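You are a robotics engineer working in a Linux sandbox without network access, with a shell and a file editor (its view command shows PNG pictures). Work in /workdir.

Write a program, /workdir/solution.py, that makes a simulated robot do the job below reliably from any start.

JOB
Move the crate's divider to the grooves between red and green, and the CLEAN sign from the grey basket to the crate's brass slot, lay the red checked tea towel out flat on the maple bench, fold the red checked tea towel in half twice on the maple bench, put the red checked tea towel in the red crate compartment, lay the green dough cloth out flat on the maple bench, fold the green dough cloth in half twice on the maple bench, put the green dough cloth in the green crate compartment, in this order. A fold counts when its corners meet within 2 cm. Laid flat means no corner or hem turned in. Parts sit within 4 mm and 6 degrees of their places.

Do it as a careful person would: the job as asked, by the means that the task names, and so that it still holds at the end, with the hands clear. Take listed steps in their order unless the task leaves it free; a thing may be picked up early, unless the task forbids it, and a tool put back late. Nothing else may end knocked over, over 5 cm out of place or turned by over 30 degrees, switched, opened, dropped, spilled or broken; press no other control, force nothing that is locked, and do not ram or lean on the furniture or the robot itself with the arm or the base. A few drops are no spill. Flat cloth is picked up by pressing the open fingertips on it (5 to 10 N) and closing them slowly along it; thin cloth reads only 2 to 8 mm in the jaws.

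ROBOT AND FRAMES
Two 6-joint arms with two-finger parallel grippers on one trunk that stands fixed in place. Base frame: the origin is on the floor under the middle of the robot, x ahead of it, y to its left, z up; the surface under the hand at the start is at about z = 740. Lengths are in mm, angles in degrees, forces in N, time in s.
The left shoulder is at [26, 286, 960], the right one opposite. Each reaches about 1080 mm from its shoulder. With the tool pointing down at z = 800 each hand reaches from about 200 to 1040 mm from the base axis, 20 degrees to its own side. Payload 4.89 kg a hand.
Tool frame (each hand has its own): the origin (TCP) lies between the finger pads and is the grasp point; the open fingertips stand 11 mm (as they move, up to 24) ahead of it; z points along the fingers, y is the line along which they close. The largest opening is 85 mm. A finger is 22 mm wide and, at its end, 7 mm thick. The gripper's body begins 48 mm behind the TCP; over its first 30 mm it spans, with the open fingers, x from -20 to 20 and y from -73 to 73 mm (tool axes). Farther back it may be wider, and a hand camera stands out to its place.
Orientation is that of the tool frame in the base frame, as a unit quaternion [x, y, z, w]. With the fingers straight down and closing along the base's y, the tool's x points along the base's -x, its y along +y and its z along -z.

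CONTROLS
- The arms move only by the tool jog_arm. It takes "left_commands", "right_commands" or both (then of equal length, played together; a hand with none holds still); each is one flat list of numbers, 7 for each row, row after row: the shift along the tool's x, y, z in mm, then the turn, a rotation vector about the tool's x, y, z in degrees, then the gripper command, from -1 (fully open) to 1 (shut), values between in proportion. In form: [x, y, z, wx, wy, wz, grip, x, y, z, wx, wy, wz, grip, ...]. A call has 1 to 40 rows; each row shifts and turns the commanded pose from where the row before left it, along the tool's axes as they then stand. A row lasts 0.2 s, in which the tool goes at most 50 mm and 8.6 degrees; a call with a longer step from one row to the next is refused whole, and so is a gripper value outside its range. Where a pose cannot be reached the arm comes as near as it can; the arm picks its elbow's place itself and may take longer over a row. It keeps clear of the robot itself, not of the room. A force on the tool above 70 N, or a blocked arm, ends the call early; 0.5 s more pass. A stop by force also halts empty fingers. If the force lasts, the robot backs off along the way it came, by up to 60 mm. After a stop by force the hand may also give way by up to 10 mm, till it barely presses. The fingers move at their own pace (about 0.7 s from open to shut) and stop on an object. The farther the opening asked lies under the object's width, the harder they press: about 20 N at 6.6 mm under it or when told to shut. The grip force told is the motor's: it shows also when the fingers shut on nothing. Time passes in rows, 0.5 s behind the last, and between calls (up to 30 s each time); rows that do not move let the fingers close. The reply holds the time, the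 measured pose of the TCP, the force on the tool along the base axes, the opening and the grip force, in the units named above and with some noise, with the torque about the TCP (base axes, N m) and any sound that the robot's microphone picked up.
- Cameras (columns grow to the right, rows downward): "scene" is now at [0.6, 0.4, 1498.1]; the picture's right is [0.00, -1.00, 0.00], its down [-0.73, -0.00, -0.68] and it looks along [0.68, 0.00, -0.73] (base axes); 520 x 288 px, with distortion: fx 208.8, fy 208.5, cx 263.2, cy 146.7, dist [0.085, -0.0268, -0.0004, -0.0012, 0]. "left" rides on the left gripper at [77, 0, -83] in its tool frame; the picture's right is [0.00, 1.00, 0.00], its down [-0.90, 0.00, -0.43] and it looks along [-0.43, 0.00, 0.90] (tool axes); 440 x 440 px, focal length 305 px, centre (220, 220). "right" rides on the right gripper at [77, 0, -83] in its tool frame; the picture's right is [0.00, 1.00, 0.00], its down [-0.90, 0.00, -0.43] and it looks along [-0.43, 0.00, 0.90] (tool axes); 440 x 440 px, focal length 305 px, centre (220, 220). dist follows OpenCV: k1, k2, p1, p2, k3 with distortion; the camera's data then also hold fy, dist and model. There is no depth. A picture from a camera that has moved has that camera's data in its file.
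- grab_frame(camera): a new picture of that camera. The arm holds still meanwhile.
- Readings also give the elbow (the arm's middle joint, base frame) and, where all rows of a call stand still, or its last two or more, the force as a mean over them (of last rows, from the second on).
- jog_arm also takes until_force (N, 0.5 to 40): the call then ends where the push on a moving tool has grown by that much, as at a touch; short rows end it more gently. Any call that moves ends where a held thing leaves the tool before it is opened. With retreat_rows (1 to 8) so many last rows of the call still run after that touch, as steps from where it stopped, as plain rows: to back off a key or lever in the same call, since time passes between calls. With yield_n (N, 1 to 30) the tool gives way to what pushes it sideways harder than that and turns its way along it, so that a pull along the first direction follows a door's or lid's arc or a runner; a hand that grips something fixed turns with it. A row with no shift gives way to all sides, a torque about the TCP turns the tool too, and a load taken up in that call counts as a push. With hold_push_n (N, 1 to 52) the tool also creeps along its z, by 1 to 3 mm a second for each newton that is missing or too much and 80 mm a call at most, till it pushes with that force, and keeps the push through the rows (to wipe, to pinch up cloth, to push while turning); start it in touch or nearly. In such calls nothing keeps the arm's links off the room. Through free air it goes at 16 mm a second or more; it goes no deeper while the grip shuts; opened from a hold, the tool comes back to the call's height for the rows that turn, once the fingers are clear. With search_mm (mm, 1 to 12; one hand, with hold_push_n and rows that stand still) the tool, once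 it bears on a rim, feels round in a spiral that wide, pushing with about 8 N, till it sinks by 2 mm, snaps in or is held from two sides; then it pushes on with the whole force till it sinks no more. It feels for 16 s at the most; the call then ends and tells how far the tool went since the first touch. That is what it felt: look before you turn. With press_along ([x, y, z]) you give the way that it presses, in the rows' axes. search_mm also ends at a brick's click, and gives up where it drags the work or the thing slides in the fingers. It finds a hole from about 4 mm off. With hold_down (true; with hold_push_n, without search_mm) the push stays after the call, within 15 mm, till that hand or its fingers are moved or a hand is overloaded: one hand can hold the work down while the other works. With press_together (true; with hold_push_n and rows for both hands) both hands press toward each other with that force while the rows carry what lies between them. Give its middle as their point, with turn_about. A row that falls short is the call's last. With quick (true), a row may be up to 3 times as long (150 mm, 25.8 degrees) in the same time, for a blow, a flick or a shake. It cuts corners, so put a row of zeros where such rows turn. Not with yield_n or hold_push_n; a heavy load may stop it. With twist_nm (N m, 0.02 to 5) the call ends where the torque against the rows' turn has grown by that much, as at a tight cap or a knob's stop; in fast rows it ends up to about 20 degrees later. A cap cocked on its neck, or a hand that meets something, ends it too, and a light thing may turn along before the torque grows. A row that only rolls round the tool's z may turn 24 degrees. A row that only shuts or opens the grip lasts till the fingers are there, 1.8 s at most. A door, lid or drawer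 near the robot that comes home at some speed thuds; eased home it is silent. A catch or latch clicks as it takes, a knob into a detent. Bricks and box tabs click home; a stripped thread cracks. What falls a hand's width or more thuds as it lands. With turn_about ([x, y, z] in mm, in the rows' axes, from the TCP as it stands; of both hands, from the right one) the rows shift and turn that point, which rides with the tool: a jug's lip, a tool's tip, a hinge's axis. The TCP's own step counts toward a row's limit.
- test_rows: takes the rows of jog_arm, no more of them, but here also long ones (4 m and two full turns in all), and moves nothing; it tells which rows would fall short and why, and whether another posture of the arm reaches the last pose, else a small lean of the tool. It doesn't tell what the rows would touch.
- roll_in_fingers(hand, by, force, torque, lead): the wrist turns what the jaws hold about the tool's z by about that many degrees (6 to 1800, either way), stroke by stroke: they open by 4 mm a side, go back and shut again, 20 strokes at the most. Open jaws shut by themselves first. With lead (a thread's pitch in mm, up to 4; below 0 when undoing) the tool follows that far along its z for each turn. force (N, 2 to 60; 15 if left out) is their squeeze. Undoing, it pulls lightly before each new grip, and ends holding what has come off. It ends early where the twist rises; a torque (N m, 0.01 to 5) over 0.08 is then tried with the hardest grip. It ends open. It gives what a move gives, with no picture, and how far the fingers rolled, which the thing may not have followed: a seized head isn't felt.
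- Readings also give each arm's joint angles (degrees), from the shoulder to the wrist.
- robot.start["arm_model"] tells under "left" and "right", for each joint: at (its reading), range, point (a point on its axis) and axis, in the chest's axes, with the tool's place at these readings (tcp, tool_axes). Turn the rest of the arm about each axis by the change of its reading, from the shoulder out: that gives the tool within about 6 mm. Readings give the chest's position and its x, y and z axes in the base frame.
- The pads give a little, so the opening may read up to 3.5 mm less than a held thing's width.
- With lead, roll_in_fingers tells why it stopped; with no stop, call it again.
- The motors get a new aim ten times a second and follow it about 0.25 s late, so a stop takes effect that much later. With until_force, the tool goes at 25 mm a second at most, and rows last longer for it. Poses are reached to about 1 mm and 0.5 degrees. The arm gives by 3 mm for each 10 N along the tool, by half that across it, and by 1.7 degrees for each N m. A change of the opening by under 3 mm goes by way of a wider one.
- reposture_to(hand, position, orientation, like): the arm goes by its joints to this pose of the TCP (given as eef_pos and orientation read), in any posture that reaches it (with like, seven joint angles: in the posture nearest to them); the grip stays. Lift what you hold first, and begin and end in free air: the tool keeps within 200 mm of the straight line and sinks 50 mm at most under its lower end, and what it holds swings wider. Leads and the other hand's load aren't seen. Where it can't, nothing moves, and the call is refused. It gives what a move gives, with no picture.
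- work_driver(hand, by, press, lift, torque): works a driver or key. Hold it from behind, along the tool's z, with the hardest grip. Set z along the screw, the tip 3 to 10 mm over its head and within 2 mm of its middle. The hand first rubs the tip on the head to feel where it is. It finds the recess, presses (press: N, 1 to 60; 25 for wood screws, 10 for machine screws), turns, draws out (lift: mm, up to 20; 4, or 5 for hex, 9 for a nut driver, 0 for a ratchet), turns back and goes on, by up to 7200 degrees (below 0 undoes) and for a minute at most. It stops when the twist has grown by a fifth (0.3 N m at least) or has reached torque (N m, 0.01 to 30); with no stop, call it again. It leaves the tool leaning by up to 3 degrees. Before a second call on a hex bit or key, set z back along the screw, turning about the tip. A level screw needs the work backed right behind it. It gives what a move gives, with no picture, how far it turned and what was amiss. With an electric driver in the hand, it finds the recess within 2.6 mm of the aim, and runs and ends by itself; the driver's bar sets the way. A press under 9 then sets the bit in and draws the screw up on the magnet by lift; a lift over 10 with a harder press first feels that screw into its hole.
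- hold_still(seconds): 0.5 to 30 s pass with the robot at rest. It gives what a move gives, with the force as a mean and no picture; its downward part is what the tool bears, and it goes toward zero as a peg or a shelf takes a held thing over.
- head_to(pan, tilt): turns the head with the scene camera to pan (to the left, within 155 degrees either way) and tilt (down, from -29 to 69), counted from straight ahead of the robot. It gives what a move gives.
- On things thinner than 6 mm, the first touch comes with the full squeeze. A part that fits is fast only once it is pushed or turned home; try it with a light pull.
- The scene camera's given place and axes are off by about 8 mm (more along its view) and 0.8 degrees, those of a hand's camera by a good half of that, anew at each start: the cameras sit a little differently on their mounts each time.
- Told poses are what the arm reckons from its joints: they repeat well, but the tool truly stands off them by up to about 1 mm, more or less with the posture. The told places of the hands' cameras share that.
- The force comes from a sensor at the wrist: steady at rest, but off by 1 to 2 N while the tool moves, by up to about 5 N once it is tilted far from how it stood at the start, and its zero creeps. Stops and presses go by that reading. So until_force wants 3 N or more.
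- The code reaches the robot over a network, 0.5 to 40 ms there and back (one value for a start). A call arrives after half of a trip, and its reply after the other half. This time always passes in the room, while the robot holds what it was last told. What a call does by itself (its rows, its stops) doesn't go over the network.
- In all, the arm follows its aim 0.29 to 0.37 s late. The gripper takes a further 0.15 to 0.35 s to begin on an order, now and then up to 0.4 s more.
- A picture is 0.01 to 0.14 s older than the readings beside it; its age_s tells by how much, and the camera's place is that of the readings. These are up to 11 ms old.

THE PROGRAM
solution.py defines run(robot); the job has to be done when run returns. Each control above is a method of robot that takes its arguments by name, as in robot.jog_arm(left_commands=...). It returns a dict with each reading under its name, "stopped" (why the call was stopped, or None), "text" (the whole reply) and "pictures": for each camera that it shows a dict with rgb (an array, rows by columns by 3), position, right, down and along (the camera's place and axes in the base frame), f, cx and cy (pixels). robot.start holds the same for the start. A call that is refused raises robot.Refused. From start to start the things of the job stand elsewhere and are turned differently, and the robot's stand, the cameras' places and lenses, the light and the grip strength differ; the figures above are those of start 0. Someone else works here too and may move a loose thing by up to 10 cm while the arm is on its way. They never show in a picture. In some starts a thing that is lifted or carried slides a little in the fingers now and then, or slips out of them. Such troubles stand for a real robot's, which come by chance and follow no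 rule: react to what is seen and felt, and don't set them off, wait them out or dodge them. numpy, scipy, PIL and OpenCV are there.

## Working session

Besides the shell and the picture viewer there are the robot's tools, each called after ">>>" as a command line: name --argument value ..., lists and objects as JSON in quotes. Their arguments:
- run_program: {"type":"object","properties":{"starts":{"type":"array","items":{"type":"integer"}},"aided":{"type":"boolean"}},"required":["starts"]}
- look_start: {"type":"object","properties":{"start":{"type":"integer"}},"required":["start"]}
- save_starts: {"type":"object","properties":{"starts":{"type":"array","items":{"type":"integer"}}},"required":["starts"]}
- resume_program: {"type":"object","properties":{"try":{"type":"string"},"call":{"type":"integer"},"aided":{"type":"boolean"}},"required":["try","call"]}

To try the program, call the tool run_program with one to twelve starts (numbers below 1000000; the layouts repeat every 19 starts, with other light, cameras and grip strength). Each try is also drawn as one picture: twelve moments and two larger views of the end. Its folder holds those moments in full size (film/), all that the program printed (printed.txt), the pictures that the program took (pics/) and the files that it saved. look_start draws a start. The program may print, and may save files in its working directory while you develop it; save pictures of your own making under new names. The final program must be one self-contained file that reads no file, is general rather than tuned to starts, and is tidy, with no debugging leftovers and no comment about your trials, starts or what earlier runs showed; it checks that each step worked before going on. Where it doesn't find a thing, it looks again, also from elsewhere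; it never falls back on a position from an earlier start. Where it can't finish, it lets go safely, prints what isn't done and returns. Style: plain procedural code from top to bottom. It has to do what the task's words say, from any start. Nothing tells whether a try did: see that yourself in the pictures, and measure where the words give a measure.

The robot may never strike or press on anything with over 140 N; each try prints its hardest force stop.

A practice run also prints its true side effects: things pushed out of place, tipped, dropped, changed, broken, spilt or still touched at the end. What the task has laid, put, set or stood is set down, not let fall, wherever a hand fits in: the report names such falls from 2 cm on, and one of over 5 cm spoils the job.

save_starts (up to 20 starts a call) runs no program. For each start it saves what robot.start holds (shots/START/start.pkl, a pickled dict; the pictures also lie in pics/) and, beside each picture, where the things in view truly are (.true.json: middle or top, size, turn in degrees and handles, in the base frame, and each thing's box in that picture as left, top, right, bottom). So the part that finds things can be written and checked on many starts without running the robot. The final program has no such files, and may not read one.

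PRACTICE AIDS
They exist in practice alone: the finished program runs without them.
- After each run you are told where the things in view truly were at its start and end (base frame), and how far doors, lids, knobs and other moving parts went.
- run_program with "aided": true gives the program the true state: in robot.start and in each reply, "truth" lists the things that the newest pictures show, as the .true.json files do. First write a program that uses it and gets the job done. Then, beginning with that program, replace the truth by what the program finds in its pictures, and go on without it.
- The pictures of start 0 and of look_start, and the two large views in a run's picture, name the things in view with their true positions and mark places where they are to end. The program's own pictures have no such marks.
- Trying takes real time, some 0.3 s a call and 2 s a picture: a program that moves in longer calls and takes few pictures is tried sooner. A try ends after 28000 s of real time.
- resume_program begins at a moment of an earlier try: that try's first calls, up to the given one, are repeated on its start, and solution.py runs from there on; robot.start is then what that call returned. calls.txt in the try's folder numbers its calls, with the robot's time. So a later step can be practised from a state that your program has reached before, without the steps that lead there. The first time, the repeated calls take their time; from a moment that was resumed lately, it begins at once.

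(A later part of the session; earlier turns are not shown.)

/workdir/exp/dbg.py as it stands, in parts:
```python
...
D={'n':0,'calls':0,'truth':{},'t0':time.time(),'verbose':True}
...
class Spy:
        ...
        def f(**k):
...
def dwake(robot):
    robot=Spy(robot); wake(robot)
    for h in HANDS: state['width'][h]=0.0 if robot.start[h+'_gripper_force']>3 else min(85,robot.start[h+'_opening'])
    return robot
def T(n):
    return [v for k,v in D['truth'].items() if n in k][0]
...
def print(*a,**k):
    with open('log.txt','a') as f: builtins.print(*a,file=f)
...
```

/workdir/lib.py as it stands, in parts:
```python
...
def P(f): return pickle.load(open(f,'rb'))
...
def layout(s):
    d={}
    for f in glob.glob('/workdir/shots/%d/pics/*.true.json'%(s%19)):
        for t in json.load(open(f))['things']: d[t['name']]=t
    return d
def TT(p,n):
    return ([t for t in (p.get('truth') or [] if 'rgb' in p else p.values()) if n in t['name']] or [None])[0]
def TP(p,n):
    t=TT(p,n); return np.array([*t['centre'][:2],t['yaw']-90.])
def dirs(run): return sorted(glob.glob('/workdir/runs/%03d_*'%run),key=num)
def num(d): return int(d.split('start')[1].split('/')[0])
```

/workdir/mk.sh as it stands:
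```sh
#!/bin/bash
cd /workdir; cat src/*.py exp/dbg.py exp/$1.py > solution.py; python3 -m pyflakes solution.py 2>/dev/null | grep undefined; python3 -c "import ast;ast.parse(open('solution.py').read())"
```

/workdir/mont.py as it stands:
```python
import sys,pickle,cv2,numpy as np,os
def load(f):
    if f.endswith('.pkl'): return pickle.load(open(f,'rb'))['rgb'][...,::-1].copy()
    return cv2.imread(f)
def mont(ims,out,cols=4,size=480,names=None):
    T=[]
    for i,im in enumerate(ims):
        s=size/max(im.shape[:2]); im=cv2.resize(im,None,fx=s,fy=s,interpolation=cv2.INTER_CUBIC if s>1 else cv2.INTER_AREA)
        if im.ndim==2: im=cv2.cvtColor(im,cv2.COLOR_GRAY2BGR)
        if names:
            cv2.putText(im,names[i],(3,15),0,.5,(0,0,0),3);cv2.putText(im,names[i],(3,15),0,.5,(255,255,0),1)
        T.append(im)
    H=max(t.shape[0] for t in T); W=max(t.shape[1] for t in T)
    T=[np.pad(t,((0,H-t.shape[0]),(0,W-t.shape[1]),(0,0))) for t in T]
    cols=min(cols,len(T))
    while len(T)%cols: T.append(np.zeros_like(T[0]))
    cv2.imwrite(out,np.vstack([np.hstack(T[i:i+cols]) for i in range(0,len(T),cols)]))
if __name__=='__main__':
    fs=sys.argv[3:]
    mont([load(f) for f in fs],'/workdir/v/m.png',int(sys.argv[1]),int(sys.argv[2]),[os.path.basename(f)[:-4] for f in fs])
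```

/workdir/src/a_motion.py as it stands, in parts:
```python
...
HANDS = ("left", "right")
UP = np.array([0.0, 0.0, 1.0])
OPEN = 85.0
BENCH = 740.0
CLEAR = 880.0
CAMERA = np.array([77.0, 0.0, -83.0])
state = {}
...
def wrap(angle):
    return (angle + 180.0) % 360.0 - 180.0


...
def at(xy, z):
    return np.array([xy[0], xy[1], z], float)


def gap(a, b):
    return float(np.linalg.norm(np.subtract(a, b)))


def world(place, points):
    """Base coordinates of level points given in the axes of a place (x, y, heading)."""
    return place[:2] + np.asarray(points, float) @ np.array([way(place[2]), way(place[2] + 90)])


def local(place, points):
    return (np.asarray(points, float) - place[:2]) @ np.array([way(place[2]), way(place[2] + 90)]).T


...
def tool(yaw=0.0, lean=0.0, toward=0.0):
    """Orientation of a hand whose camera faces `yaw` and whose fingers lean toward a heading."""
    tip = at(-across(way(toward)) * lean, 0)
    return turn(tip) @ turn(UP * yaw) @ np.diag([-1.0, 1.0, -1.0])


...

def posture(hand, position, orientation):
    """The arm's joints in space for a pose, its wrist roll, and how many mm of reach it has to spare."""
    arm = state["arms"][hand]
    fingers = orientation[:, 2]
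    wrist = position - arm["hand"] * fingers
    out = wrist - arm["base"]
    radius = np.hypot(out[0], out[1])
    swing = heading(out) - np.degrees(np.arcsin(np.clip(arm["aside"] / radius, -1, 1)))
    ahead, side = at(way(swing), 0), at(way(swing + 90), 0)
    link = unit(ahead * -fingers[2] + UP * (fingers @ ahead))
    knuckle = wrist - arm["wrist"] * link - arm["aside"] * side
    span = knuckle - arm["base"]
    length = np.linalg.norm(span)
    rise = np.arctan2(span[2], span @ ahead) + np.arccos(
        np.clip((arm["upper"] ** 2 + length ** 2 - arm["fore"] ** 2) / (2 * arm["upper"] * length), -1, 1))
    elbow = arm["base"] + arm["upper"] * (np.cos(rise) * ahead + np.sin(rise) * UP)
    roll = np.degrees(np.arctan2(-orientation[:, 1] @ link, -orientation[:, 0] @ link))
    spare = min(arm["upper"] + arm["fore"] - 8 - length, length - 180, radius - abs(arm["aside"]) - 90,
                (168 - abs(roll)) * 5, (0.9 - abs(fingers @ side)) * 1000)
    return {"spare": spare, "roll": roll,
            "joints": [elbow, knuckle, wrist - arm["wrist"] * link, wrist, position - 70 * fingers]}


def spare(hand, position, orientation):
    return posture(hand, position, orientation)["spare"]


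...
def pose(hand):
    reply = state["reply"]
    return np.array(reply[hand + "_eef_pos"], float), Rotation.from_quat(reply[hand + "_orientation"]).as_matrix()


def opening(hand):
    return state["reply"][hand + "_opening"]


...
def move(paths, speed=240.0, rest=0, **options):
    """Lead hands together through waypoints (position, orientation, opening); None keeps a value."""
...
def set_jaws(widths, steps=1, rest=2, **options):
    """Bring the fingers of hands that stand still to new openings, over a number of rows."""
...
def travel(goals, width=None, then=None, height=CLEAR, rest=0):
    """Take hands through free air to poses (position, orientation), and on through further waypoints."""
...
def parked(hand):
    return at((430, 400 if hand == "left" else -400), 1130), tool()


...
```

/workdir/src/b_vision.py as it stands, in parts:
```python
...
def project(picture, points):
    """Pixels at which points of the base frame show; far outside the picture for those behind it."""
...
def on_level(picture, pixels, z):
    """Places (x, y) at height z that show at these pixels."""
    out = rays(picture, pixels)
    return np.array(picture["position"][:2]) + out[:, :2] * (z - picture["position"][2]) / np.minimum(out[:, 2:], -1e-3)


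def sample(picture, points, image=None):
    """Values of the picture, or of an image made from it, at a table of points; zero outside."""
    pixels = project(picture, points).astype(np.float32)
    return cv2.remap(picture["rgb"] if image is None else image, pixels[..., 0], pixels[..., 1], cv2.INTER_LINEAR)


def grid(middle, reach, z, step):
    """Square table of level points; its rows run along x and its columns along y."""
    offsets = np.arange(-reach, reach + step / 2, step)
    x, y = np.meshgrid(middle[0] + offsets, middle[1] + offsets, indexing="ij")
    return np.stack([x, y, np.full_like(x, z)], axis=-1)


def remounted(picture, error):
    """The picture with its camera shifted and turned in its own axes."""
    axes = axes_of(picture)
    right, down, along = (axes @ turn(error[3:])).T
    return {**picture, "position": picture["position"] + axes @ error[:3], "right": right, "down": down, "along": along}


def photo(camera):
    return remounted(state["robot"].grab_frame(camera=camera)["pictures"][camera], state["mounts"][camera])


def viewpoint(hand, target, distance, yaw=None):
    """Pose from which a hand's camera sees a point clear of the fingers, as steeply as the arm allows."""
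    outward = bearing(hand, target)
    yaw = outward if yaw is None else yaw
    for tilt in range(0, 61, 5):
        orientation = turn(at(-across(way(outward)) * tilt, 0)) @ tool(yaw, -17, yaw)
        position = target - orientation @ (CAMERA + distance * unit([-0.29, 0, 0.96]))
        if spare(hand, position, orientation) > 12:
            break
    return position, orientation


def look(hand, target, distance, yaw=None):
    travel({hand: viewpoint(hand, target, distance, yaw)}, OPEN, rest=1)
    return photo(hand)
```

```bash
cd /workdir; cat > src/c_find.py <<'E'


# ---------------------------------------------------------------- finding the bench, the crate and the basket
# A place is (x, y, heading). The crate's heading points to its green end, the basket's to its sign pocket.

FLOOR, CRATE_RIM, BASKET_RIM = 746.0, 790.0, 795.0
CRATE_INSIDE = np.array([193.7, 122.0])
CRATE_WALL = 7.0
BASKET_HALF = np.array([191.0, 117.5])
STRIP = 10.0
SLOT, POCKET = 206.0, 200.0
DIVIDER_TOP, SIGN_TOP = 812.0, 816.0
GREENNESS, REDNESS, WARMTH = np.array([-1, 1, 0]), np.array([1, -2, 1]), np.array([1, 0, -1])


def hue(rgb, kind):
    """How strongly each pixel has a kind of colour, whatever its brightness."""
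    return (rgb @ kind.astype(np.float32)) / (rgb.sum(axis=-1, dtype=np.float32) + 30)


def is_green(rgb):
    return (hue(rgb, GREENNESS) > 0.035) & (rgb[..., 1] > 1.08 * rgb[..., 2])


def is_red(rgb):
    return (hue(rgb, REDNESS) > 0.16) & (rgb[..., 2] > 0.5 * rgb[..., 1])


def is_wood(rgb):
    plain = (hue(rgb, GREENNESS) < -0.02) & (hue(rgb, REDNESS) < 0.06) & (rgb[..., 0] > 50)
    return plain & (hue(rgb, WARMTH) > 0.55 * np.median(hue(rgb, WARMTH)[plain] if plain.any() else 1))


def within(points, half):
    return (np.abs(points) < half).all(axis=-1)


def search(picture, middle, reach, z, angles, layers, stencils):
    """Place at which stencils best match layers of the picture seen from above, and the share that matches."""
    table = grid(middle, reach + 270, z, 6)
    seen = [layer.astype(np.float32) for layer in layers(sample(picture, table))]
    best = (-np.inf, None)
    for angle in angles:
        shapes = [shape.astype(np.float32) for shape in
                  stencils(local(np.array([0, 0, angle]), grid((0, 0), 270, z, 6)[..., :2]))]
        score = sum(cv2.matchTemplate(layer, shape, cv2.TM_CCORR) for layer, shape in zip(seen, shapes))
        row, column = np.unravel_index(score.argmax(), score.shape)
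        share = score.max() / sum(shape.clip(0).sum() for shape in shapes)
        if share > best[0]:
            best = (share, at(table[row + 45, column + 45], angle))
    return best[1], best[0]


def crate_stencils(points):
    near = within(points, CRATE_INSIDE + 35)
    return [2.0 * (within(points, CRATE_INSIDE) & (side * points[..., 0] > 0)) - near for side in (1, -1)]


def basket_stencils(points):
    inside = within(points, BASKET_HALF)
    return [1.0 * within(points, BASKET_HALF + 22) - 1.5 * inside]


def crate_edges(eye):
    """Rows (u, v, z, outward u, outward v, colour) on the outlines of the painted floors, as seen from a place."""
    length, width = CRATE_INSIDE
    rows = []
    for side in (1, -1):
        for v in np.arange(-108, 109, 6):
            if state["divider"] is None or side * state["divider"] < 50:
                rows.append((side * length, v, FLOOR if side * eye[0] < length else CRATE_RIM, side, 0, side))
            if state["divider"] != 0 or side * eye[0] > -10:
                rows.append((side * STRIP, v, FLOOR, -side, 0, side))
        for u, wall in itertools.product(np.arange(24, 150, 5), (1, -1)):
            rows.append((side * u, wall * width, FLOOR if wall * eye[1] < width else CRATE_RIM, 0, wall, side))
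    return np.array(rows, float)


def basket_edges(eye):
    """Rows like those of the crate, on the outline of the basket's rim against the bench."""
    length, width = BASKET_HALF
    rows = []
    for side in (1, -1):
        if side * eye[1] < width + 20:
            rows += [(u, side * width, BASKET_RIM, 0, side, 0) for u in np.arange(-160, 161, 8)]
        if side * eye[0] < length + 20:
            rows += [(side * length, v, BASKET_RIM, side, 0, 0) for v in np.arange(-88, 89, 4) if side < 0 or abs(v) > 44]
    return np.array(rows, float)


def trace(picture, place, edges, span):
    """Those edges that show within a span of where a place puts them, and their pixels."""
    steps = np.linspace(-span - 4, span + 4, 81)
    lines = world(place, edges[:, None, :2] + edges[:, None, 3:5] * steps[:, None])
    lines = np.dstack([lines, np.repeat(edges[:, 2:3], len(steps), axis=1)])
    rgb = sample(picture, lines, picture["rgb"].astype(np.float32))
    colour = edges[:, 5:]
    light = rgb.sum(axis=-1).mean(axis=1, keepdims=True) + 30
    value = np.select([colour > 0, colour < 0], [rgb @ GREENNESS / light, rgb @ REDNESS / light], -hue(rgb, WARMTH))
    pitch = steps[1] - steps[0]
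    fall = -ndimage.gaussian_filter1d(value, 1.5 / pitch, order=1, mode="nearest") / pitch
    peak = fall[:, 1:-1].argmax(axis=1) + 1
    before, top, after = (fall[np.arange(len(edges)), peak + k] for k in (-1, 0, 1))
    offset = steps[peak] + pitch * np.clip((after - before) / (4 * top - 2 * before - 2 * after + 1e-9), -1, 1)
    good = (top > 0.012) & (np.abs(offset) < span) & (rgb.max(axis=-1).min(axis=1) > 5)
    found = np.column_stack([world(place, edges[:, :2] + edges[:, 3:5] * offset[:, None]), edges[:, 2]])
    return edges[good], project(picture, found[good])


def fit(pictures, place, outline, remount=False):
    """Refine a place, and on request the mounting of the camera, so that an outline matches the pictures."""
    def misses(values, traces):
        error = values[3:] if remount else np.zeros(6)
        parts = [error / [20, 20, 20, 2.5, 2.5, 2.5], (values[:3] - place) / 200]
        for picture, (edges, pixels) in zip(pictures, traces):
            if len(edges):
                points = local(values[:3], on_level(remounted(picture, error), pixels, edges[:, 2:3]))
                parts.append(((points - edges[:, :2]) * edges[:, 3:5]).sum(axis=1))
        return np.concatenate(parts)

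    values = np.concatenate([place, np.zeros(6 * remount)])
    for span in (16, 6, 3):
        seen = [remounted(picture, values[3:]) if remount else picture for picture in pictures]
        models = [outline(local(values[:3], picture["position"][:2])) for picture in seen]
        traces = [trace(picture, values[:3], edges, span) for picture, edges in zip(seen, models)]
        values = optimize.least_squares(misses, values, args=(traces,), loss="cauchy", f_scale=span / 5).x
    share = (np.abs(misses(values, traces)[9:]) < 2.5).sum() / sum(map(len, models))
    return values[:3], values[3:], share


def crate_in(picture, middle, reach):
    """Rough place of the crate in a picture, or None."""
    place, share = search(picture, middle, reach, FLOOR + 8, range(0, 360, 5),
                          lambda rgb: (is_green(rgb), is_red(rgb)), crate_stencils)
    return place if share > 0.3 else None


def basket_in(picture, middle, reach):
    """Rough place of the basket in a picture, or None."""
    place, share = search(picture, middle, reach, BASKET_RIM - 10, range(90, 270, 4),
                          lambda rgb: (is_wood(rgb),), basket_stencils)
    return place if share > 0.35 else None


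def bench_in(picture):
    """x of the bench's near edge and y of its right edge, or None."""
    table = grid((750, -100), 900, BENCH, 5)
    rgb = sample(picture, table)
    wood = is_wood(rgb) & (rgb[..., 0] > 0.62 * np.median(rgb[130:170, 170:230, 0]))
    labels, _ = ndimage.label(ndimage.binary_opening(wood, iterations=2))
    sizes = np.bincount(labels[110:190, 140:260].ravel(), minlength=2)[1:]
    top = labels == sizes.argmax() + 1
    if sizes.max() < 2000:
        return None
    near = int(np.median([column.argmax() for column in top[:, 150:250].T if column.any()]))
    right = int(np.percentile([row.argmax() for row in top[near + 3:near + 120] if row.any()], 25))
    return table[near, right, :2]
E
cat > t1.py <<'E'
exec(open('lib.py').read())
import time
state['divider']=-167.5
for d in dirs(28):
    y=layout(num(d)); c=TP(y,'linen'); b=TP(y,'basket'); s=P(d+'/p002_scene.pkl'); t0=time.time()
    def df(a,b): return np.array([*local(b,a[:2]),wrap(a[2]-b[2])])
    be=bench_in(s)-np.array(y['maple bench']['top'][:2])+(415,680)
    c0=crate_in(s,(750,-100),500); b0=basket_in(s,(650,350),250)
    R=[P(d+'/p%03d_right.pkl'%i) for i in (5,8,11)]; Lf=[P(d+'/p%03d_left.pkl'%i) for i in (4,7,10)]
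    c1=crate_in(R[0],c[:2]+50,150); c2,m,sh=fit(R,c1,crate_edges,True)
    b1=basket_in(Lf[0],b[:2]+50,150); b2,ml,shb=fit(Lf,b1,basket_edges,True)
    print(num(d),'bench',be,'scene',df(c0,c),b0 is not None and df(b0,b),'| C',df(c2,c),m,'%.2f'%sh,'| B',df(b2,b),ml,'%.2f'%shb,'%.1fs'%(time.time()-t0))
E
python3 t1.py
```

```text
1 bench [-15.   0.] scene [  6.7 -12.2  14. ] [  0.6 -24.    1. ] | C [ 7.2  2.5 -0.5] [ 5.1  0.6 -4.   0.   0.2  0. ] 0.83 | B [-6.2  0.4 -0.7] [-1.7 -0.   9.1  0.1 -0.2  0.3] 0.98 0.8s
2 bench [-10.  -5.] scene [21.5 -1.4  3. ] [ -4.3 -23.8   3. ] | C [ 6.4 -0.5  1.5] [-1.2  0.4 -0.1  0.5  0.9 -1.4] 0.83 | B [-6.2  0.   0.1] [ 3.9  5.6 -1.9 -0.2  0.   0.5] 0.96 0.8s
3 bench [  5. -25.] scene [ 5.8  3.9 -1. ] [-22.1  -1.6   2. ] | C [ 0.4 -1.9  0.5] [ 25.9 -19.6  -0.   -1.7  -3.1  -0.8] 0.67 | B [-7.1  1.   0.3] [ 2.4 -1.4  5.5  0.3 -0.6 -0.4] 0.99 0.9s
4 bench [ -15. -310.] scene [12.9 -2.1  0. ] [-15.3 -19.5   0. ] | C [ 4.9  0.1 -0.3] [-3.8 -0.1  2.7  0.2 -0.2  0.2] 0.82 | B [-7.  -1.1  1.4] [-1.   4.4  1.4  1.  -0.2 -1.1] 0.98 0.7s
5 bench [ 5. 10.] scene [24.8 -3.7  8. ] [-14.6 -12.5   0. ] | C [ 4.7 -0.1 -0.4] [ 5.7 -2.9 -9.6 -0.8 -0.2  0.4] 0.83 | B [-5.6 -2.7 25.4] [ -0.7  -5.5   3.7   0.3   3.6 -25.1] 1.00 0.7s
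6 bench [-10. -35.] scene [-17.8  -1.2  -3. ] [-3.1 -5.9  1. ] | C [ 6.4  0.3 -0.4] [ 4.2  2.   5.7  0.3 -0.3 -0.3] 0.83 | B [-6.1  0.2  1.1] [-2.2  2.6 13.5  0.3 -0.2 -0.9] 0.98 0.7s
7 bench [-10. -25.] scene [-24.   -3.1  -1. ] [-15.2  11.5   0. ] | C [6.7 1.3 0.7] [-1.2  1.9 -2.6  0.3 -0.3 -0.4] 0.83 | B [-5.7 -1.5 -0.5] [-0.7  5.7  4.   0.5 -0.3 -0.2] 0.97 0.7s
8 bench [ -5. -55.] scene [ -7.1 -34.3   0. ] [-41.6  10.8   1. ] | C [ 5.8  0.4 -0.4] [-0.8  0.5 -4.   0.1 -0.2 -0.1] 0.83 | B [-6.2 -0.   0.2] [ 0.7 -2.1 -1.   0.3 -0.5 -0.2] 1.00 0.7s
9 bench [-5. -5.] scene [-18.1   1.1  -2. ] [-17.3  -8.5  -1. ] | C [5.7 1.8 0.1] [ 3.2  2.2 -1.9 -0.5 -0.5  0.5] 0.83 | B [ -7.    1.3 -15.1] [-0.1  3.6  1.1  0.3 -1.8 15.3] 0.95 0.7s
11 bench [-20. -30.] scene [1. 3. 9.] [-6.1  6.   4. ] | C [ 4.3  0.3 -0.2] [ 2.1  3.4  1.1 -0.2  0.4  0.1] 0.81 | B [-6.6  0.9  0.3] [ -0.3   2.2 -10.3   0.7  -0.3   0.3] 1.00 0.7s
15 bench [-10. -10.] scene [ 6.  -6.1 -5. ] [-12.2  -3.2   2. ] | C [6.5 1.2 0.4] [-3.6 -3.4 -6.1 -0.3  0.1 -0.7] 0.84 | B [-5.3 -1.   0.7] [ 3.6  4.  -5.   0.9 -0.1 -0.4] 0.99 0.7s
16 bench [-20.   0.] scene [24. -4.  5.] [ 14.  -10.5   0. ] | C [ 6.7 -0.1 -0.2] [-0.6  2.5 -2.  -0.3  0.  -0. ] 0.83 | B [-6.4  2.4 -5.6] [ 1.5  2.6  2.8 -0.1 -0.7  5.7] 0.95 0.8s
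```

```bash
cd /workdir; cat > t2.py <<'E'
exec(open('lib.py').read())
state['divider']=-167.5
ims=[]
for d in ('runs/028_start16','runs/028_start8'):
    y=layout(num(d)); c=TP(y,'linen')
    R=[P(d+'/p%03d_right.pkl'%i) for i in (5,8,11)]
    c2,m,sh=fit(R,c,crate_edges,True)
    for z in (746,790):
        p=remounted(R[0],m); U,V=np.meshgrid(np.arange(-230,230,.5),np.arange(-140,140,.5)); G=np.dstack([world(c2,np.dstack([U,V])),U*0+z])
        im=sample(p,G)[...,::-1].copy()
        for u in (-200,-150,-100,0,100,150,200): cv2.line(im,(2*u+460,0),(2*u+460,200),(255,255,0),1)
        for v in (-122,122): cv2.line(im,(0,2*v+280),(300,2*v+280),(255,255,0),1)
        ims.append(im); print(local(c2,p['position'][:2]))
mont(ims,'v/m.png',2,920)
E
python3 t2.py
```

```text
[-7.8  2.9]
[-7.8  2.9]
[-6.6 -1.6]
[-6.6 -1.6]
```

View /workdir/v/m.png

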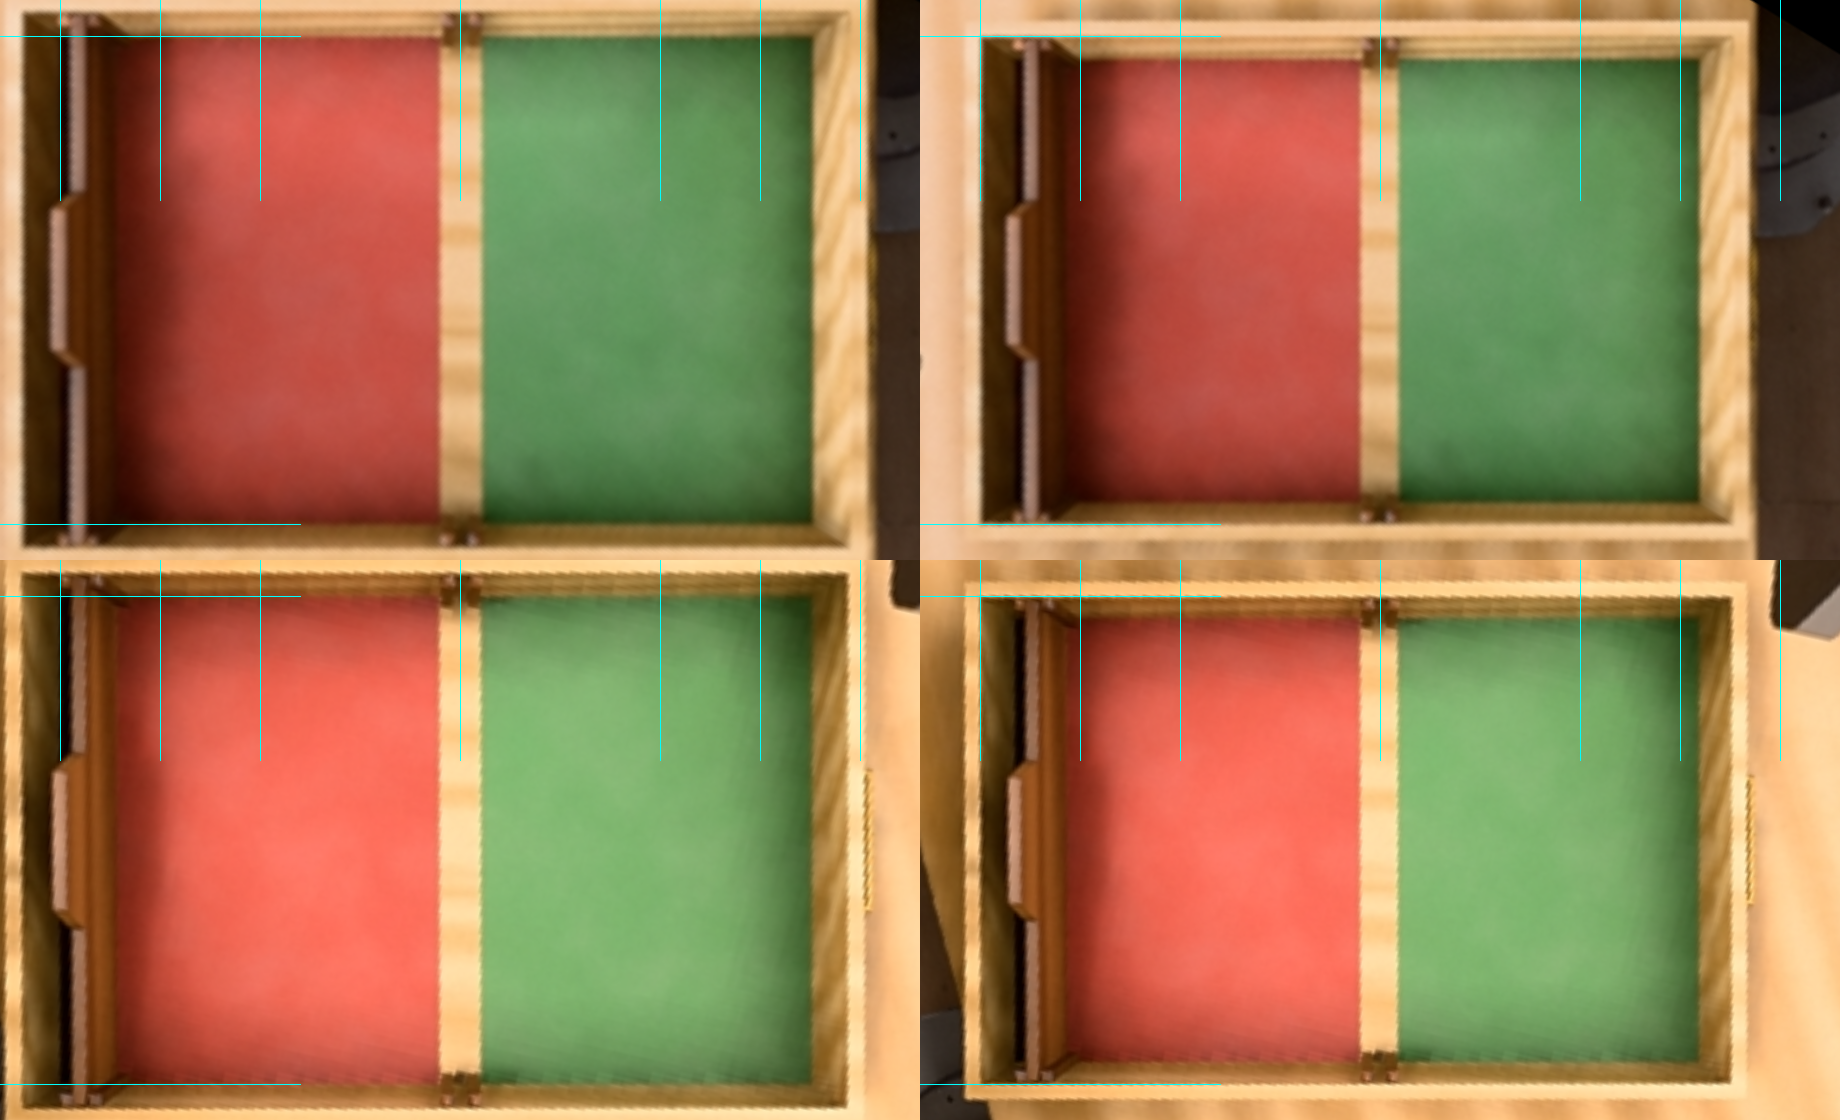

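```bash
cd /workdir; python3 - <<'E'
s=open('src/c_find.py').read()
s=s.replace("# A place is (x, y, heading). The crate's heading points to its green end, the basket's to its sign pocket.","# A place is (x, y, heading). The crate's lies between the middle grooves and points to the green end;\n# the basket's lies in its middle and points to the sign's pocket.")
s=s.replace("CRATE_INSIDE = np.array([193.7, 122.0])\n","RED, GREEN = -1, 1\nCRATE_ENDS = {RED: 200.0, GREEN: 176.0}\nCRATE_SIDE = 122.0\n")
s=s.replace("SLOT, POCKET = 206.0, 200.0","SLOT, POCKET = 188.5, 199.2").replace("[191.0, 117.5]","[192.3, 117.5]")
s=s.replace('''    near = within(points, CRATE_INSIDE + 35)
    return [2.0 * (within(points, CRATE_INSIDE) & (side * points[..., 0] > 0)) - near for side in (1, -1)]''','''    inside = np.array([CRATE_ENDS[GREEN], CRATE_SIDE])
    return [2.0 * (within(points, inside) & (side * points[..., 0] > 0)) - within(points, inside + 35)
            for side in (GREEN, RED)]''')
s=s.replace('''    length, width = CRATE_INSIDE
    rows = []
    for side in (1, -1):
        for v''','''    width = CRATE_SIDE
    rows = []
    for side, length in CRATE_ENDS.items():
        for v''')
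open('src/c_find.py','w').write(s)
l=open('lib.py').read()
l=l.replace("t=TT(p,n); return np.array([*t['centre'][:2],t['yaw']-90.])","t=TT(p,n); q=np.array([*t['centre'][:2],t['yaw']-90.]); return at(world(q,({'l':6.5,'b':-6.2}.get(n[0],0),0)),q[2])")
open('lib.py','w').write(l)
E
python3 t1.py | cut -d'|' -f2,3; python3 - <<'E'
exec(open('/workdir/lib.py').read())
ims=[]
for n in (4,8,6,11):
    s=P('/workdir/runs/028_start%d/p002_scene.pkl'%n); table = grid((750, -100), 900, BENCH, 5); rgb = sample(s, table)
    wood = is_wood(rgb) & (rgb[..., 0] > 0.62 * np.median(rgb[130:170, 170:230, 0]))
    ims+=[rgb[::-1,::-1,::-1].copy(),(wood*255).astype(np.uint8)[::-1,::-1].copy()]
mont(ims,'/workdir/v/m.png',4,360)
E
```

```text
 C [ 0.7  2.5 -0.3] [ 5.5  0.3 -4.  -0.   0.2 -0.2] 0.98 | B [ 0.4  0.4 -0.8] [-0.9 -0.8  7.4 -0.  -0.2  0.3] 0.98 0.7s
 C [ 0.2 -0.2  4.6] [-0.4 -0.1 -0.1  0.5  1.3 -4.5] 1.00 | B [0.6 0.  0. ] [ 4.2  4.2 -3.4 -0.4 -0.   0.6] 0.96 0.7s
 C [ 1.4  1.7 -0.1] [3.8 2.4 2.2 0.3 0.1 0.3] 1.00 | B [-0.3  1.1  0.3] [ 2.3 -3.1  4.1  0.  -0.5 -0.4] 0.99 0.7s
 C [-1.9  0.1  0.1] [-4.   0.8  2.6  0.3 -0.1 -0.2] 0.98 | B [-0.5 -1.   1.2] [-0.8  3.3 -0.5  0.9 -0.2 -0.9] 0.98 0.7s
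 C [ -2.1  -2.  -16.5] [ 5.  -0.6 -9.3 -0.7 -2.6 16.3] 1.00 | B [ 0.3 -0.4  1.2] [ 3.1 -6.9  2.4  0.1 -0.2 -1.1] 1.00 0.8s
 C [ 0.2  1.7 13.3] [  3.6   1.5   5.8   0.3   1.8 -13.8] 1.00 | B [0.3 0.3 0.5] [-2.   1.6 11.7  0.1 -0.3 -0.3] 0.98 0.7s
 C [0.2 1.3 0.6] [-1.1  2.  -2.6  0.3 -0.3 -0.3] 1.00 | B [ 1.1 -1.5 -0.6] [-0.9  5.5  2.7  0.5 -0.3 -0.1] 0.97 0.7s
 C [-0.9  0.5  0.4] [-1.1 -0.2 -4.1 -0.  -0.1 -0.8] 1.00 | B [ 0.4 -0.   0.6] [ 0.7 -3.5 -2.7  0.1 -0.4 -0.6] 1.00 0.7s
 C [-0.9  1.8  0.7] [ 3.8  2.1 -1.9 -0.5 -0.5 -0. ] 1.00 | B [ -0.1   0.9 -12.6] [ 0.   2.5 -0.   0.2 -1.4 12.8] 0.97 0.7s
 C [-2.2  0.3 -0. ] [ 2.2  4.   1.1 -0.1  0.4 -0.1] 0.98 | B [-0.1  1.   0.3] [ -0.3  -0.3 -12.4   0.4  -0.3   0.3] 1.00 0.7s
 C [ 0.3  1.2 -0.8] [-3.8 -5.4 -6.  -0.6 -0.1  0.5] 1.00 | B [ 1.2 -1.   2. ] [ 3.8  2.6 -7.1  0.7  0.1 -1.7] 0.99 0.7s
 C [ 0.2 -0.1 -0.4] [-0.3  2.6 -2.  -0.3 -0.   0.1] 0.98 | B [ 0.1  1.6 -0.1] [ 3.3  1.5  1.3 -0.3 -0.   0.2] 0.95 0.7s
```

View /workdir/v/m.png

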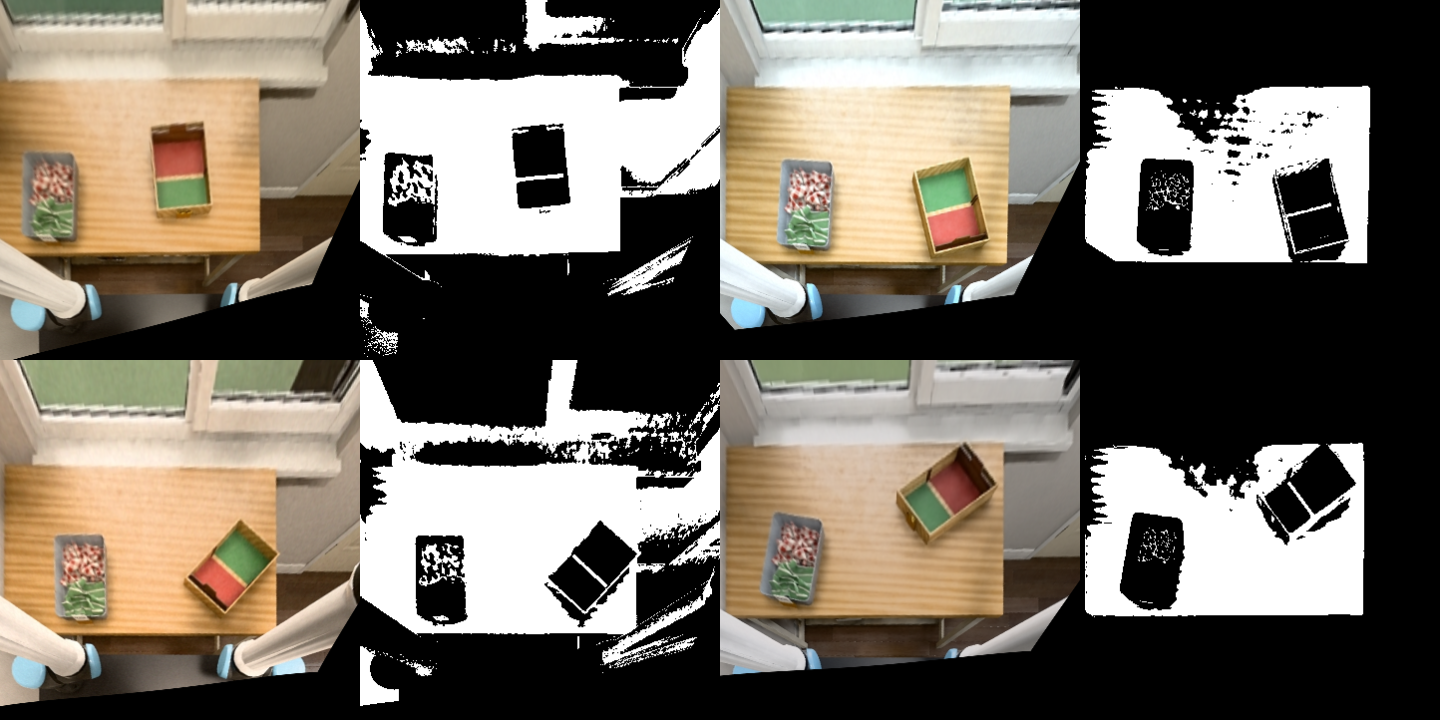

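```bash
cd /workdir; python3 - <<'E'
s=open('src/c_find.py').read()
s=s.replace('right = int(np.percentile([row.argmax() for row in top[near + 3:near + 120] if row.any()], 25))','right = int(np.median([row.argmax() for row in top[near + 3:near + 24] if row.any()]))')
s=s.replace("error / [20, 20, 20, 2.5, 2.5, 2.5]","error / [15, 15, 15, 1.5, 1.5, 1.5]")
s+='''

def divider_in(picture, crate):
    """Where along the crate the divider stands (0 in the middle grooves), or None."""
    def row(u, z, half):
        return np.array([at(world(crate, (u, v)), z) for v in np.linspace(-half, half, 19)])

    for side, painted in ((RED, is_red), (GREEN, is_green)):
        steps = np.arange(100, CRATE_ENDS[side] + 5)
        shown = painted(sample(picture, np.array([row(side * u, FLOOR, 80) for u in steps]))).mean(axis=1) > 0.5
        if shown.any() and steps[shown].max() < CRATE_ENDS[side] - 18:
            return side * (steps[shown].max() + 3.5)
    plate, wall = (sample(picture, row(u, CRATE_RIM - 12, 100)[None]) for u in (0, CRATE_ENDS[GREEN] + 3))
    return 0 if np.median(hue(plate, GREENNESS)) < np.median(hue(wall, GREENNESS)) - 0.01 else None


THINGS = {"crate": ("right", crate_in, crate_edges), "basket": ("left", basket_in, basket_edges)}


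def overview():
    """Rough places of the bench's corner, the crate and the basket, from the head's camera."""
    for pan, aside in ((None, 400), (0, 330), (-20, 450), (20, 450)):
        travel({hand: (at((600, side * aside), 1200), tool()) for hand, side in zip(HANDS, (1, -1))}, OPEN, rest=1)
        if pan is not None:
            state["robot"].head_to(pan=pan, tilt=48)
        picture = photo("scene")
        found = {"bench": bench_in(picture), "crate": crate_in(picture, (750, -100), 500),
                 "basket": basket_in(picture, (650, 330), 330)}
        if all(place is not None for place in found.values()):
            return found
    raise RuntimeError("the " + " and the ".join(name for name in found if found[name] is None) + " cannot be seen")


def survey():
    """Find the bench, the crate and the basket, and learn from them how the hands' cameras sit."""
    for extra in (0, 60, 120):
        rough = overview()
        state["divider"] = -CRATE_ENDS[RED]
        pictures = {name: [] for name in THINGS}
        for yaw, distance, slant in ((-65, 510, 0), (0, 430, 22), (65, 450, 0)):
            travel({hand: viewpoint(hand, at(rough[name], 765), distance + extra, yaw, slant)
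                    for name, (hand, _, _) in THINGS.items()}, rest=2)
            for name, (hand, _, _) in THINGS.items():
                state["mounts"][hand] = np.zeros(6)
                pictures[name].append(photo(hand))
        shares = []
        for name, (hand, finder, outline) in THINGS.items():
            place = finder(pictures[name][0], rough[name], 130)
            state[name], state["mounts"][hand], share = fit(
                pictures[name], rough[name] if place is None else place, outline, remount=True)
            shares.append(share)
        if min(shares) > 0.75:
            state["bench"] = rough["bench"] + (state["crate"] - rough["crate"])[:2]
            state["homes"] = {name: state[name] for name in THINGS}
            return
    raise RuntimeError("the crate and the basket cannot be measured")


def find(name):
    """Look for the crate or the basket from above and note its place. Gives the picture."""
    hand, finder, outline = THINGS[name]
    middle = state[name]
    for yaw, distance in ((0, 440), (50, 520), (-50, 500), (0, 480)):
        picture = look(hand, at(middle, 765), distance, yaw)
        place = finder(picture, middle, 150)
        if place is not None:
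            place, _, share = fit([picture], place, outline)
            if share > 0.4 and gap(place[:2], middle[:2]) < 60:
                state[name] = place
                return picture
        middle = overview()[name] if place is None else place
    raise RuntimeError(f"the {name} cannot be found")
'''
open('src/c_find.py','w').write(s)
s=open('src/b_vision.py').read()
s=s.replace("def viewpoint(hand, target, distance, yaw=None):","def viewpoint(hand, target, distance, swing=0.0, slant=0.0):").replace("yaw = outward if yaw is None else yaw","yaw = outward + swing").replace("tool(yaw, -17, yaw)","tool(yaw, slant - 17, yaw)")
s=s.replace("def look(hand, target, distance, yaw=None):\n    travel({hand: viewpoint(hand, target, distance, yaw)}, OPEN, rest=1)","def look(hand, target, distance, swing=0.0):\n    travel({hand: viewpoint(hand, target, distance, swing)}, OPEN, rest=2)")
open('src/b_vision.py','w').write(s)
E
cat > src/d_crate.py <<'E'


# ---------------------------------------------------------------- making room, the divider and the sign

def lower(hand, z, push=6.0):
    """Lower a hand to a height, or until it touches something. Gives the height that it reached."""
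    move({hand: [(at(pose(hand)[0], z), None, None)]}, speed=25, until_force=push)
    return pose(hand)[0][2]


def rise(hand, z=CLEAR, width=None):
    move({hand: [(at(pose(hand)[0], z), None, width)]}, speed=140)


def take(hand, position, orientation, width, clearance):
    """Come down over a thin upright plate and shut on it. Tells whether it is held."""
    travel({hand: (position + UP * clearance, orientation)}, width, rest=2)
    if lower(hand, position[2]) < position[2] + 3:
        set_jaws({hand: 0}, rest=0)
        if 1 < opening(hand) < 11:
            return True
        set_jaws({hand: width}, rest=0)
    rise(hand)
    return False


def slide(name, goal):
    """Slide the crate or the basket over the bench to a place, holding it by a long wall."""
    hand = THINGS[name][0]
    side, rim, spots = {"crate": (CRATE_SIDE + CRATE_WALL / 2, CRATE_RIM, (-130, -85, -38, 38, 85, 130)),
                        "basket": (BASKET_HALF[1] - 2, BASKET_RIM, (0, 60, 120))}[name]
    for _ in range(4):
        change = at(goal[:2] - state[name][:2], wrap(goal[2] - state[name][2]))
        if np.linalg.norm(change[:2]) < 15 and abs(change[2]) < 5:
            return
        count = int(max(np.linalg.norm(change[:2]) / 22, abs(change[2]) / 6)) + 1
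        places = [state[name] + change * part for part in np.linspace(0, 1, count + 1)]
        plans = []
        for u, v, flip in itertools.product(spots, (side, -side), (0, 180)):
            path = [(at(world(place, (u, v)), rim + 6), tool(place[2] + flip), None) for place in places]
            ease = min(spare(hand, position + UP * 80, orientation) for position, orientation, _ in path)
            plans.append((min(ease, 30) * 10 - abs(u) - abs(wrap(places[0][2] + flip)) / 4 - abs(path[0][0][1]) / 9, path))
        path = max(plans, key=lambda plan: plan[0])[1]
        if take(hand, *path[0][:2], 26, 24):
            move({hand: path[1:]}, speed=130)
            set_jaws({hand: 26}, rest=0)
            state[name] = np.array(goal, float)
        find(name)
    raise RuntimeError(f"the {name} cannot be moved")


def upright(xy, z, yaws):
    """Of some headings for the right hand's camera, that with which the arm stands best at a place."""
    return max(yaws, key=lambda yaw: spare("right", at(xy, z), tool(yaw)) - abs(wrap(yaw)) / 100)


def insert(u, flip, z, depth, offsets):
    """Set the plate in the right hand down into its seat at u along the crate, feeling round for it."""
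    for _ in range(3):
        crate = state["crate"]
        travel({"right": (at(world(crate, (u, 0)), z + depth + 75), tool(crate[2] + flip))}, rest=2)
        picture = photo("right")
        place, _, share = fit([picture], crate, crate_edges)
        if share > 0.1:
            state["crate"] = crate = place
            break
    for offset in offsets:
        spot = world(crate, np.add((u, 0), offset))
        move({"right": [(at(pose("right")[0], max(pose("right")[0][2], z + depth + 5)), None, None),
                        (at(spot, z + depth + 5), tool(crate[2] + flip), None)]}, speed=100, rest=1)
        if opening("right") < 1:
            break
        if lower("right", z - 3, 4) < z + 4:
            return True
    return False


def height_of(spot, yaw, top):
    """Press lightly on an upright plate with shut fingers. Gives the height of what they met."""
    travel({"right": (at(spot, top + TIPS + 14), tool(yaw))}, 0, height=top + TIPS + 14, rest=4)
    z = lower("right", top + TIPS - 5, 5) - TIPS
    rise("right")
    return z


def move_divider():
    grip = DIVIDER_TOP - 12
    for _ in range(4):
        u = state["divider"] = divider_in(find("crate"), state["crate"])
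        crate = state["crate"]
        flip = upright(crate, grip, (crate[2] + 90, crate[2] - 90)) - crate[2]
        if u is not None and take("right", at(world(crate, (u, 0)), grip), tool(crate[2] + flip), 22, 42):
            move({"right": [(pose("right")[0] + UP * 55, None, None)]}, speed=60)
            insert(0, flip, grip, CRATE_RIM - FLOOR, [(0, 0), (0, 2), (0, -2), (2.5, 0), (-2.5, 0), (0, 4), (0, -4)])
            set_jaws({"right": 22}, rest=0)
            state["divider"] = 0
            if abs(height_of(pose("right")[0], state["crate"][2] + flip, DIVIDER_TOP) - DIVIDER_TOP) < 3:
                return
    raise RuntimeError("the divider does not go into the grooves")


def sign_in(picture, basket):
    """Middle of the sign's top edge, or None."""
    table = np.array([[at(world(basket, (POCKET + u, v)), SIGN_TOP) for v in np.arange(-45, 45.1, 0.25)]
                      for u in np.arange(-8, 8.1, 0.25)])
    pale = sample(picture, table).min(axis=-1).astype(np.float32)
    stencil = np.pad(np.ones((17, 241), np.float32), ((10, 10), (24, 24)))
    score = cv2.matchTemplate(pale, stencil, cv2.TM_CCOEFF_NORMED)
    row, column = np.unravel_index(score.argmax(), score.shape)
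    return table[row + 18, column + 144, :2] if score.max() > 0.5 else None


def move_sign():
    grip = BASKET_RIM + TIPS + 3
    for _ in range(4):
        goal = state["basket"].copy()
        while spare("right", at(world(goal, (POCKET, 0)) + (0, 40), grip + 110), tool(90)) < 10:
            goal[1] -= 20
        slide("basket", goal)
        basket, crate = state["basket"], state["crate"]
        travel({"left": (at((640, 450), 1280), tool()),
                "right": (at(world(basket, (POCKET, 0)) + (0, 25), grip + 85), tool(basket[2] - 90))}, OPEN, rest=2)
        spot = sign_in(photo("right"), basket)
        if spot is not None and take("right", at(spot, grip), tool(basket[2] - 90), 24, 25):
            move({"right": [(pose("right")[0] + UP * 55, None, None)]}, speed=60)
            insert(SLOT, -90, grip, 44, [(0, 0), (1.2, 0), (-1.2, 0), (0, 1.6), (0, -1.6), (1.2, 1.6), (1.2, -1.6),
                                         (-1.2, 1.6), (-1.2, -1.6), (2.4, 0), (-2.4, 0), (0, 3.2), (0, -3.2)])
            set_jaws({"right": 22}, rest=0)
            if abs(height_of(pose("right")[0], state["crate"][2] - 90, SIGN_TOP) - SIGN_TOP) < 3:
                return
        travel({"right": parked("right")})
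        find("basket")
    raise RuntimeError("the sign does not go into the slot")
E
sed -i 's/^CLEAR = 880.0/CLEAR = 880.0\nTIPS = 24.0/' src/a_motion.py
cat >> exp/dbg.py <<'E'
def TP(n):
    t=T(n); q=np.array([*t['centre'][:2],t['yaw']-90.]); return at(world(q,({'l':6.5,'b':-6.2}.get(n[0],0),0)),q[2])
def df(a,b): return np.array([*local(b,a[:2]),wrap(a[2]-b[2])])
def spy(*names):
    def short(x):
        if isinstance(x,dict): return 'pic' if 'rgb' in x else '{'+' '.join('%s:%s'%(k,short(v)) for k,v in x.items())[:260]+'}'
        if isinstance(x,np.ndarray): return ' '.join(str(x).split()) if x.size<=8 else 'arr'
        if isinstance(x,(list,tuple)): return '('+' '.join(short(v) for v in x[:6])+')'
        if callable(x): return ''
        return '%.2f'%x if isinstance(x,(float,np.floating)) else str(x)
    def wrapf(n,f):
        def g(*a,**k):
            r=f(*a,**k); print('> %s #%d t=%.0f'%(n,D['calls'],state['reply']['clock']),short(a)[:110],'->',short(r)); return r
        return g
    for n in names: globals()[n]=wrapf(n,globals()[n])
E
cat > exp/e21.py <<'E'
def run(robot):
    robot=dwake(robot); D['verbose']=False
    spy('fit','lower','take','divider_in','sign_in','height_of','insert','slide')
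    try:
        survey(); b=T('bench')['top']
        print('## survey',df(state['crate'],TP('linen')),df(state['basket'],TP('basket')),state['bench']-b[:2]+(415,680))
        h=0 if abs(wrap(state['crate'][2]))<90 else 180
        slide('crate',np.array([state['bench'][0]+230,max(state['bench'][1]+135,-440),h]))
        move_divider(); move_sign(); find('crate'); c=TP('linen')
        print('## end',df(state['crate'],c),*[(local(c,T(n)['centre'][:2]),T(n)['centre'][2],T(n)['tilt'],wrap(T(n)['yaw']-90-c[2])) for n in ('divider','sign')])
    except RuntimeError as e: print('## FAIL',e)
E
./mk.sh e21
```

```text
(no output)
```

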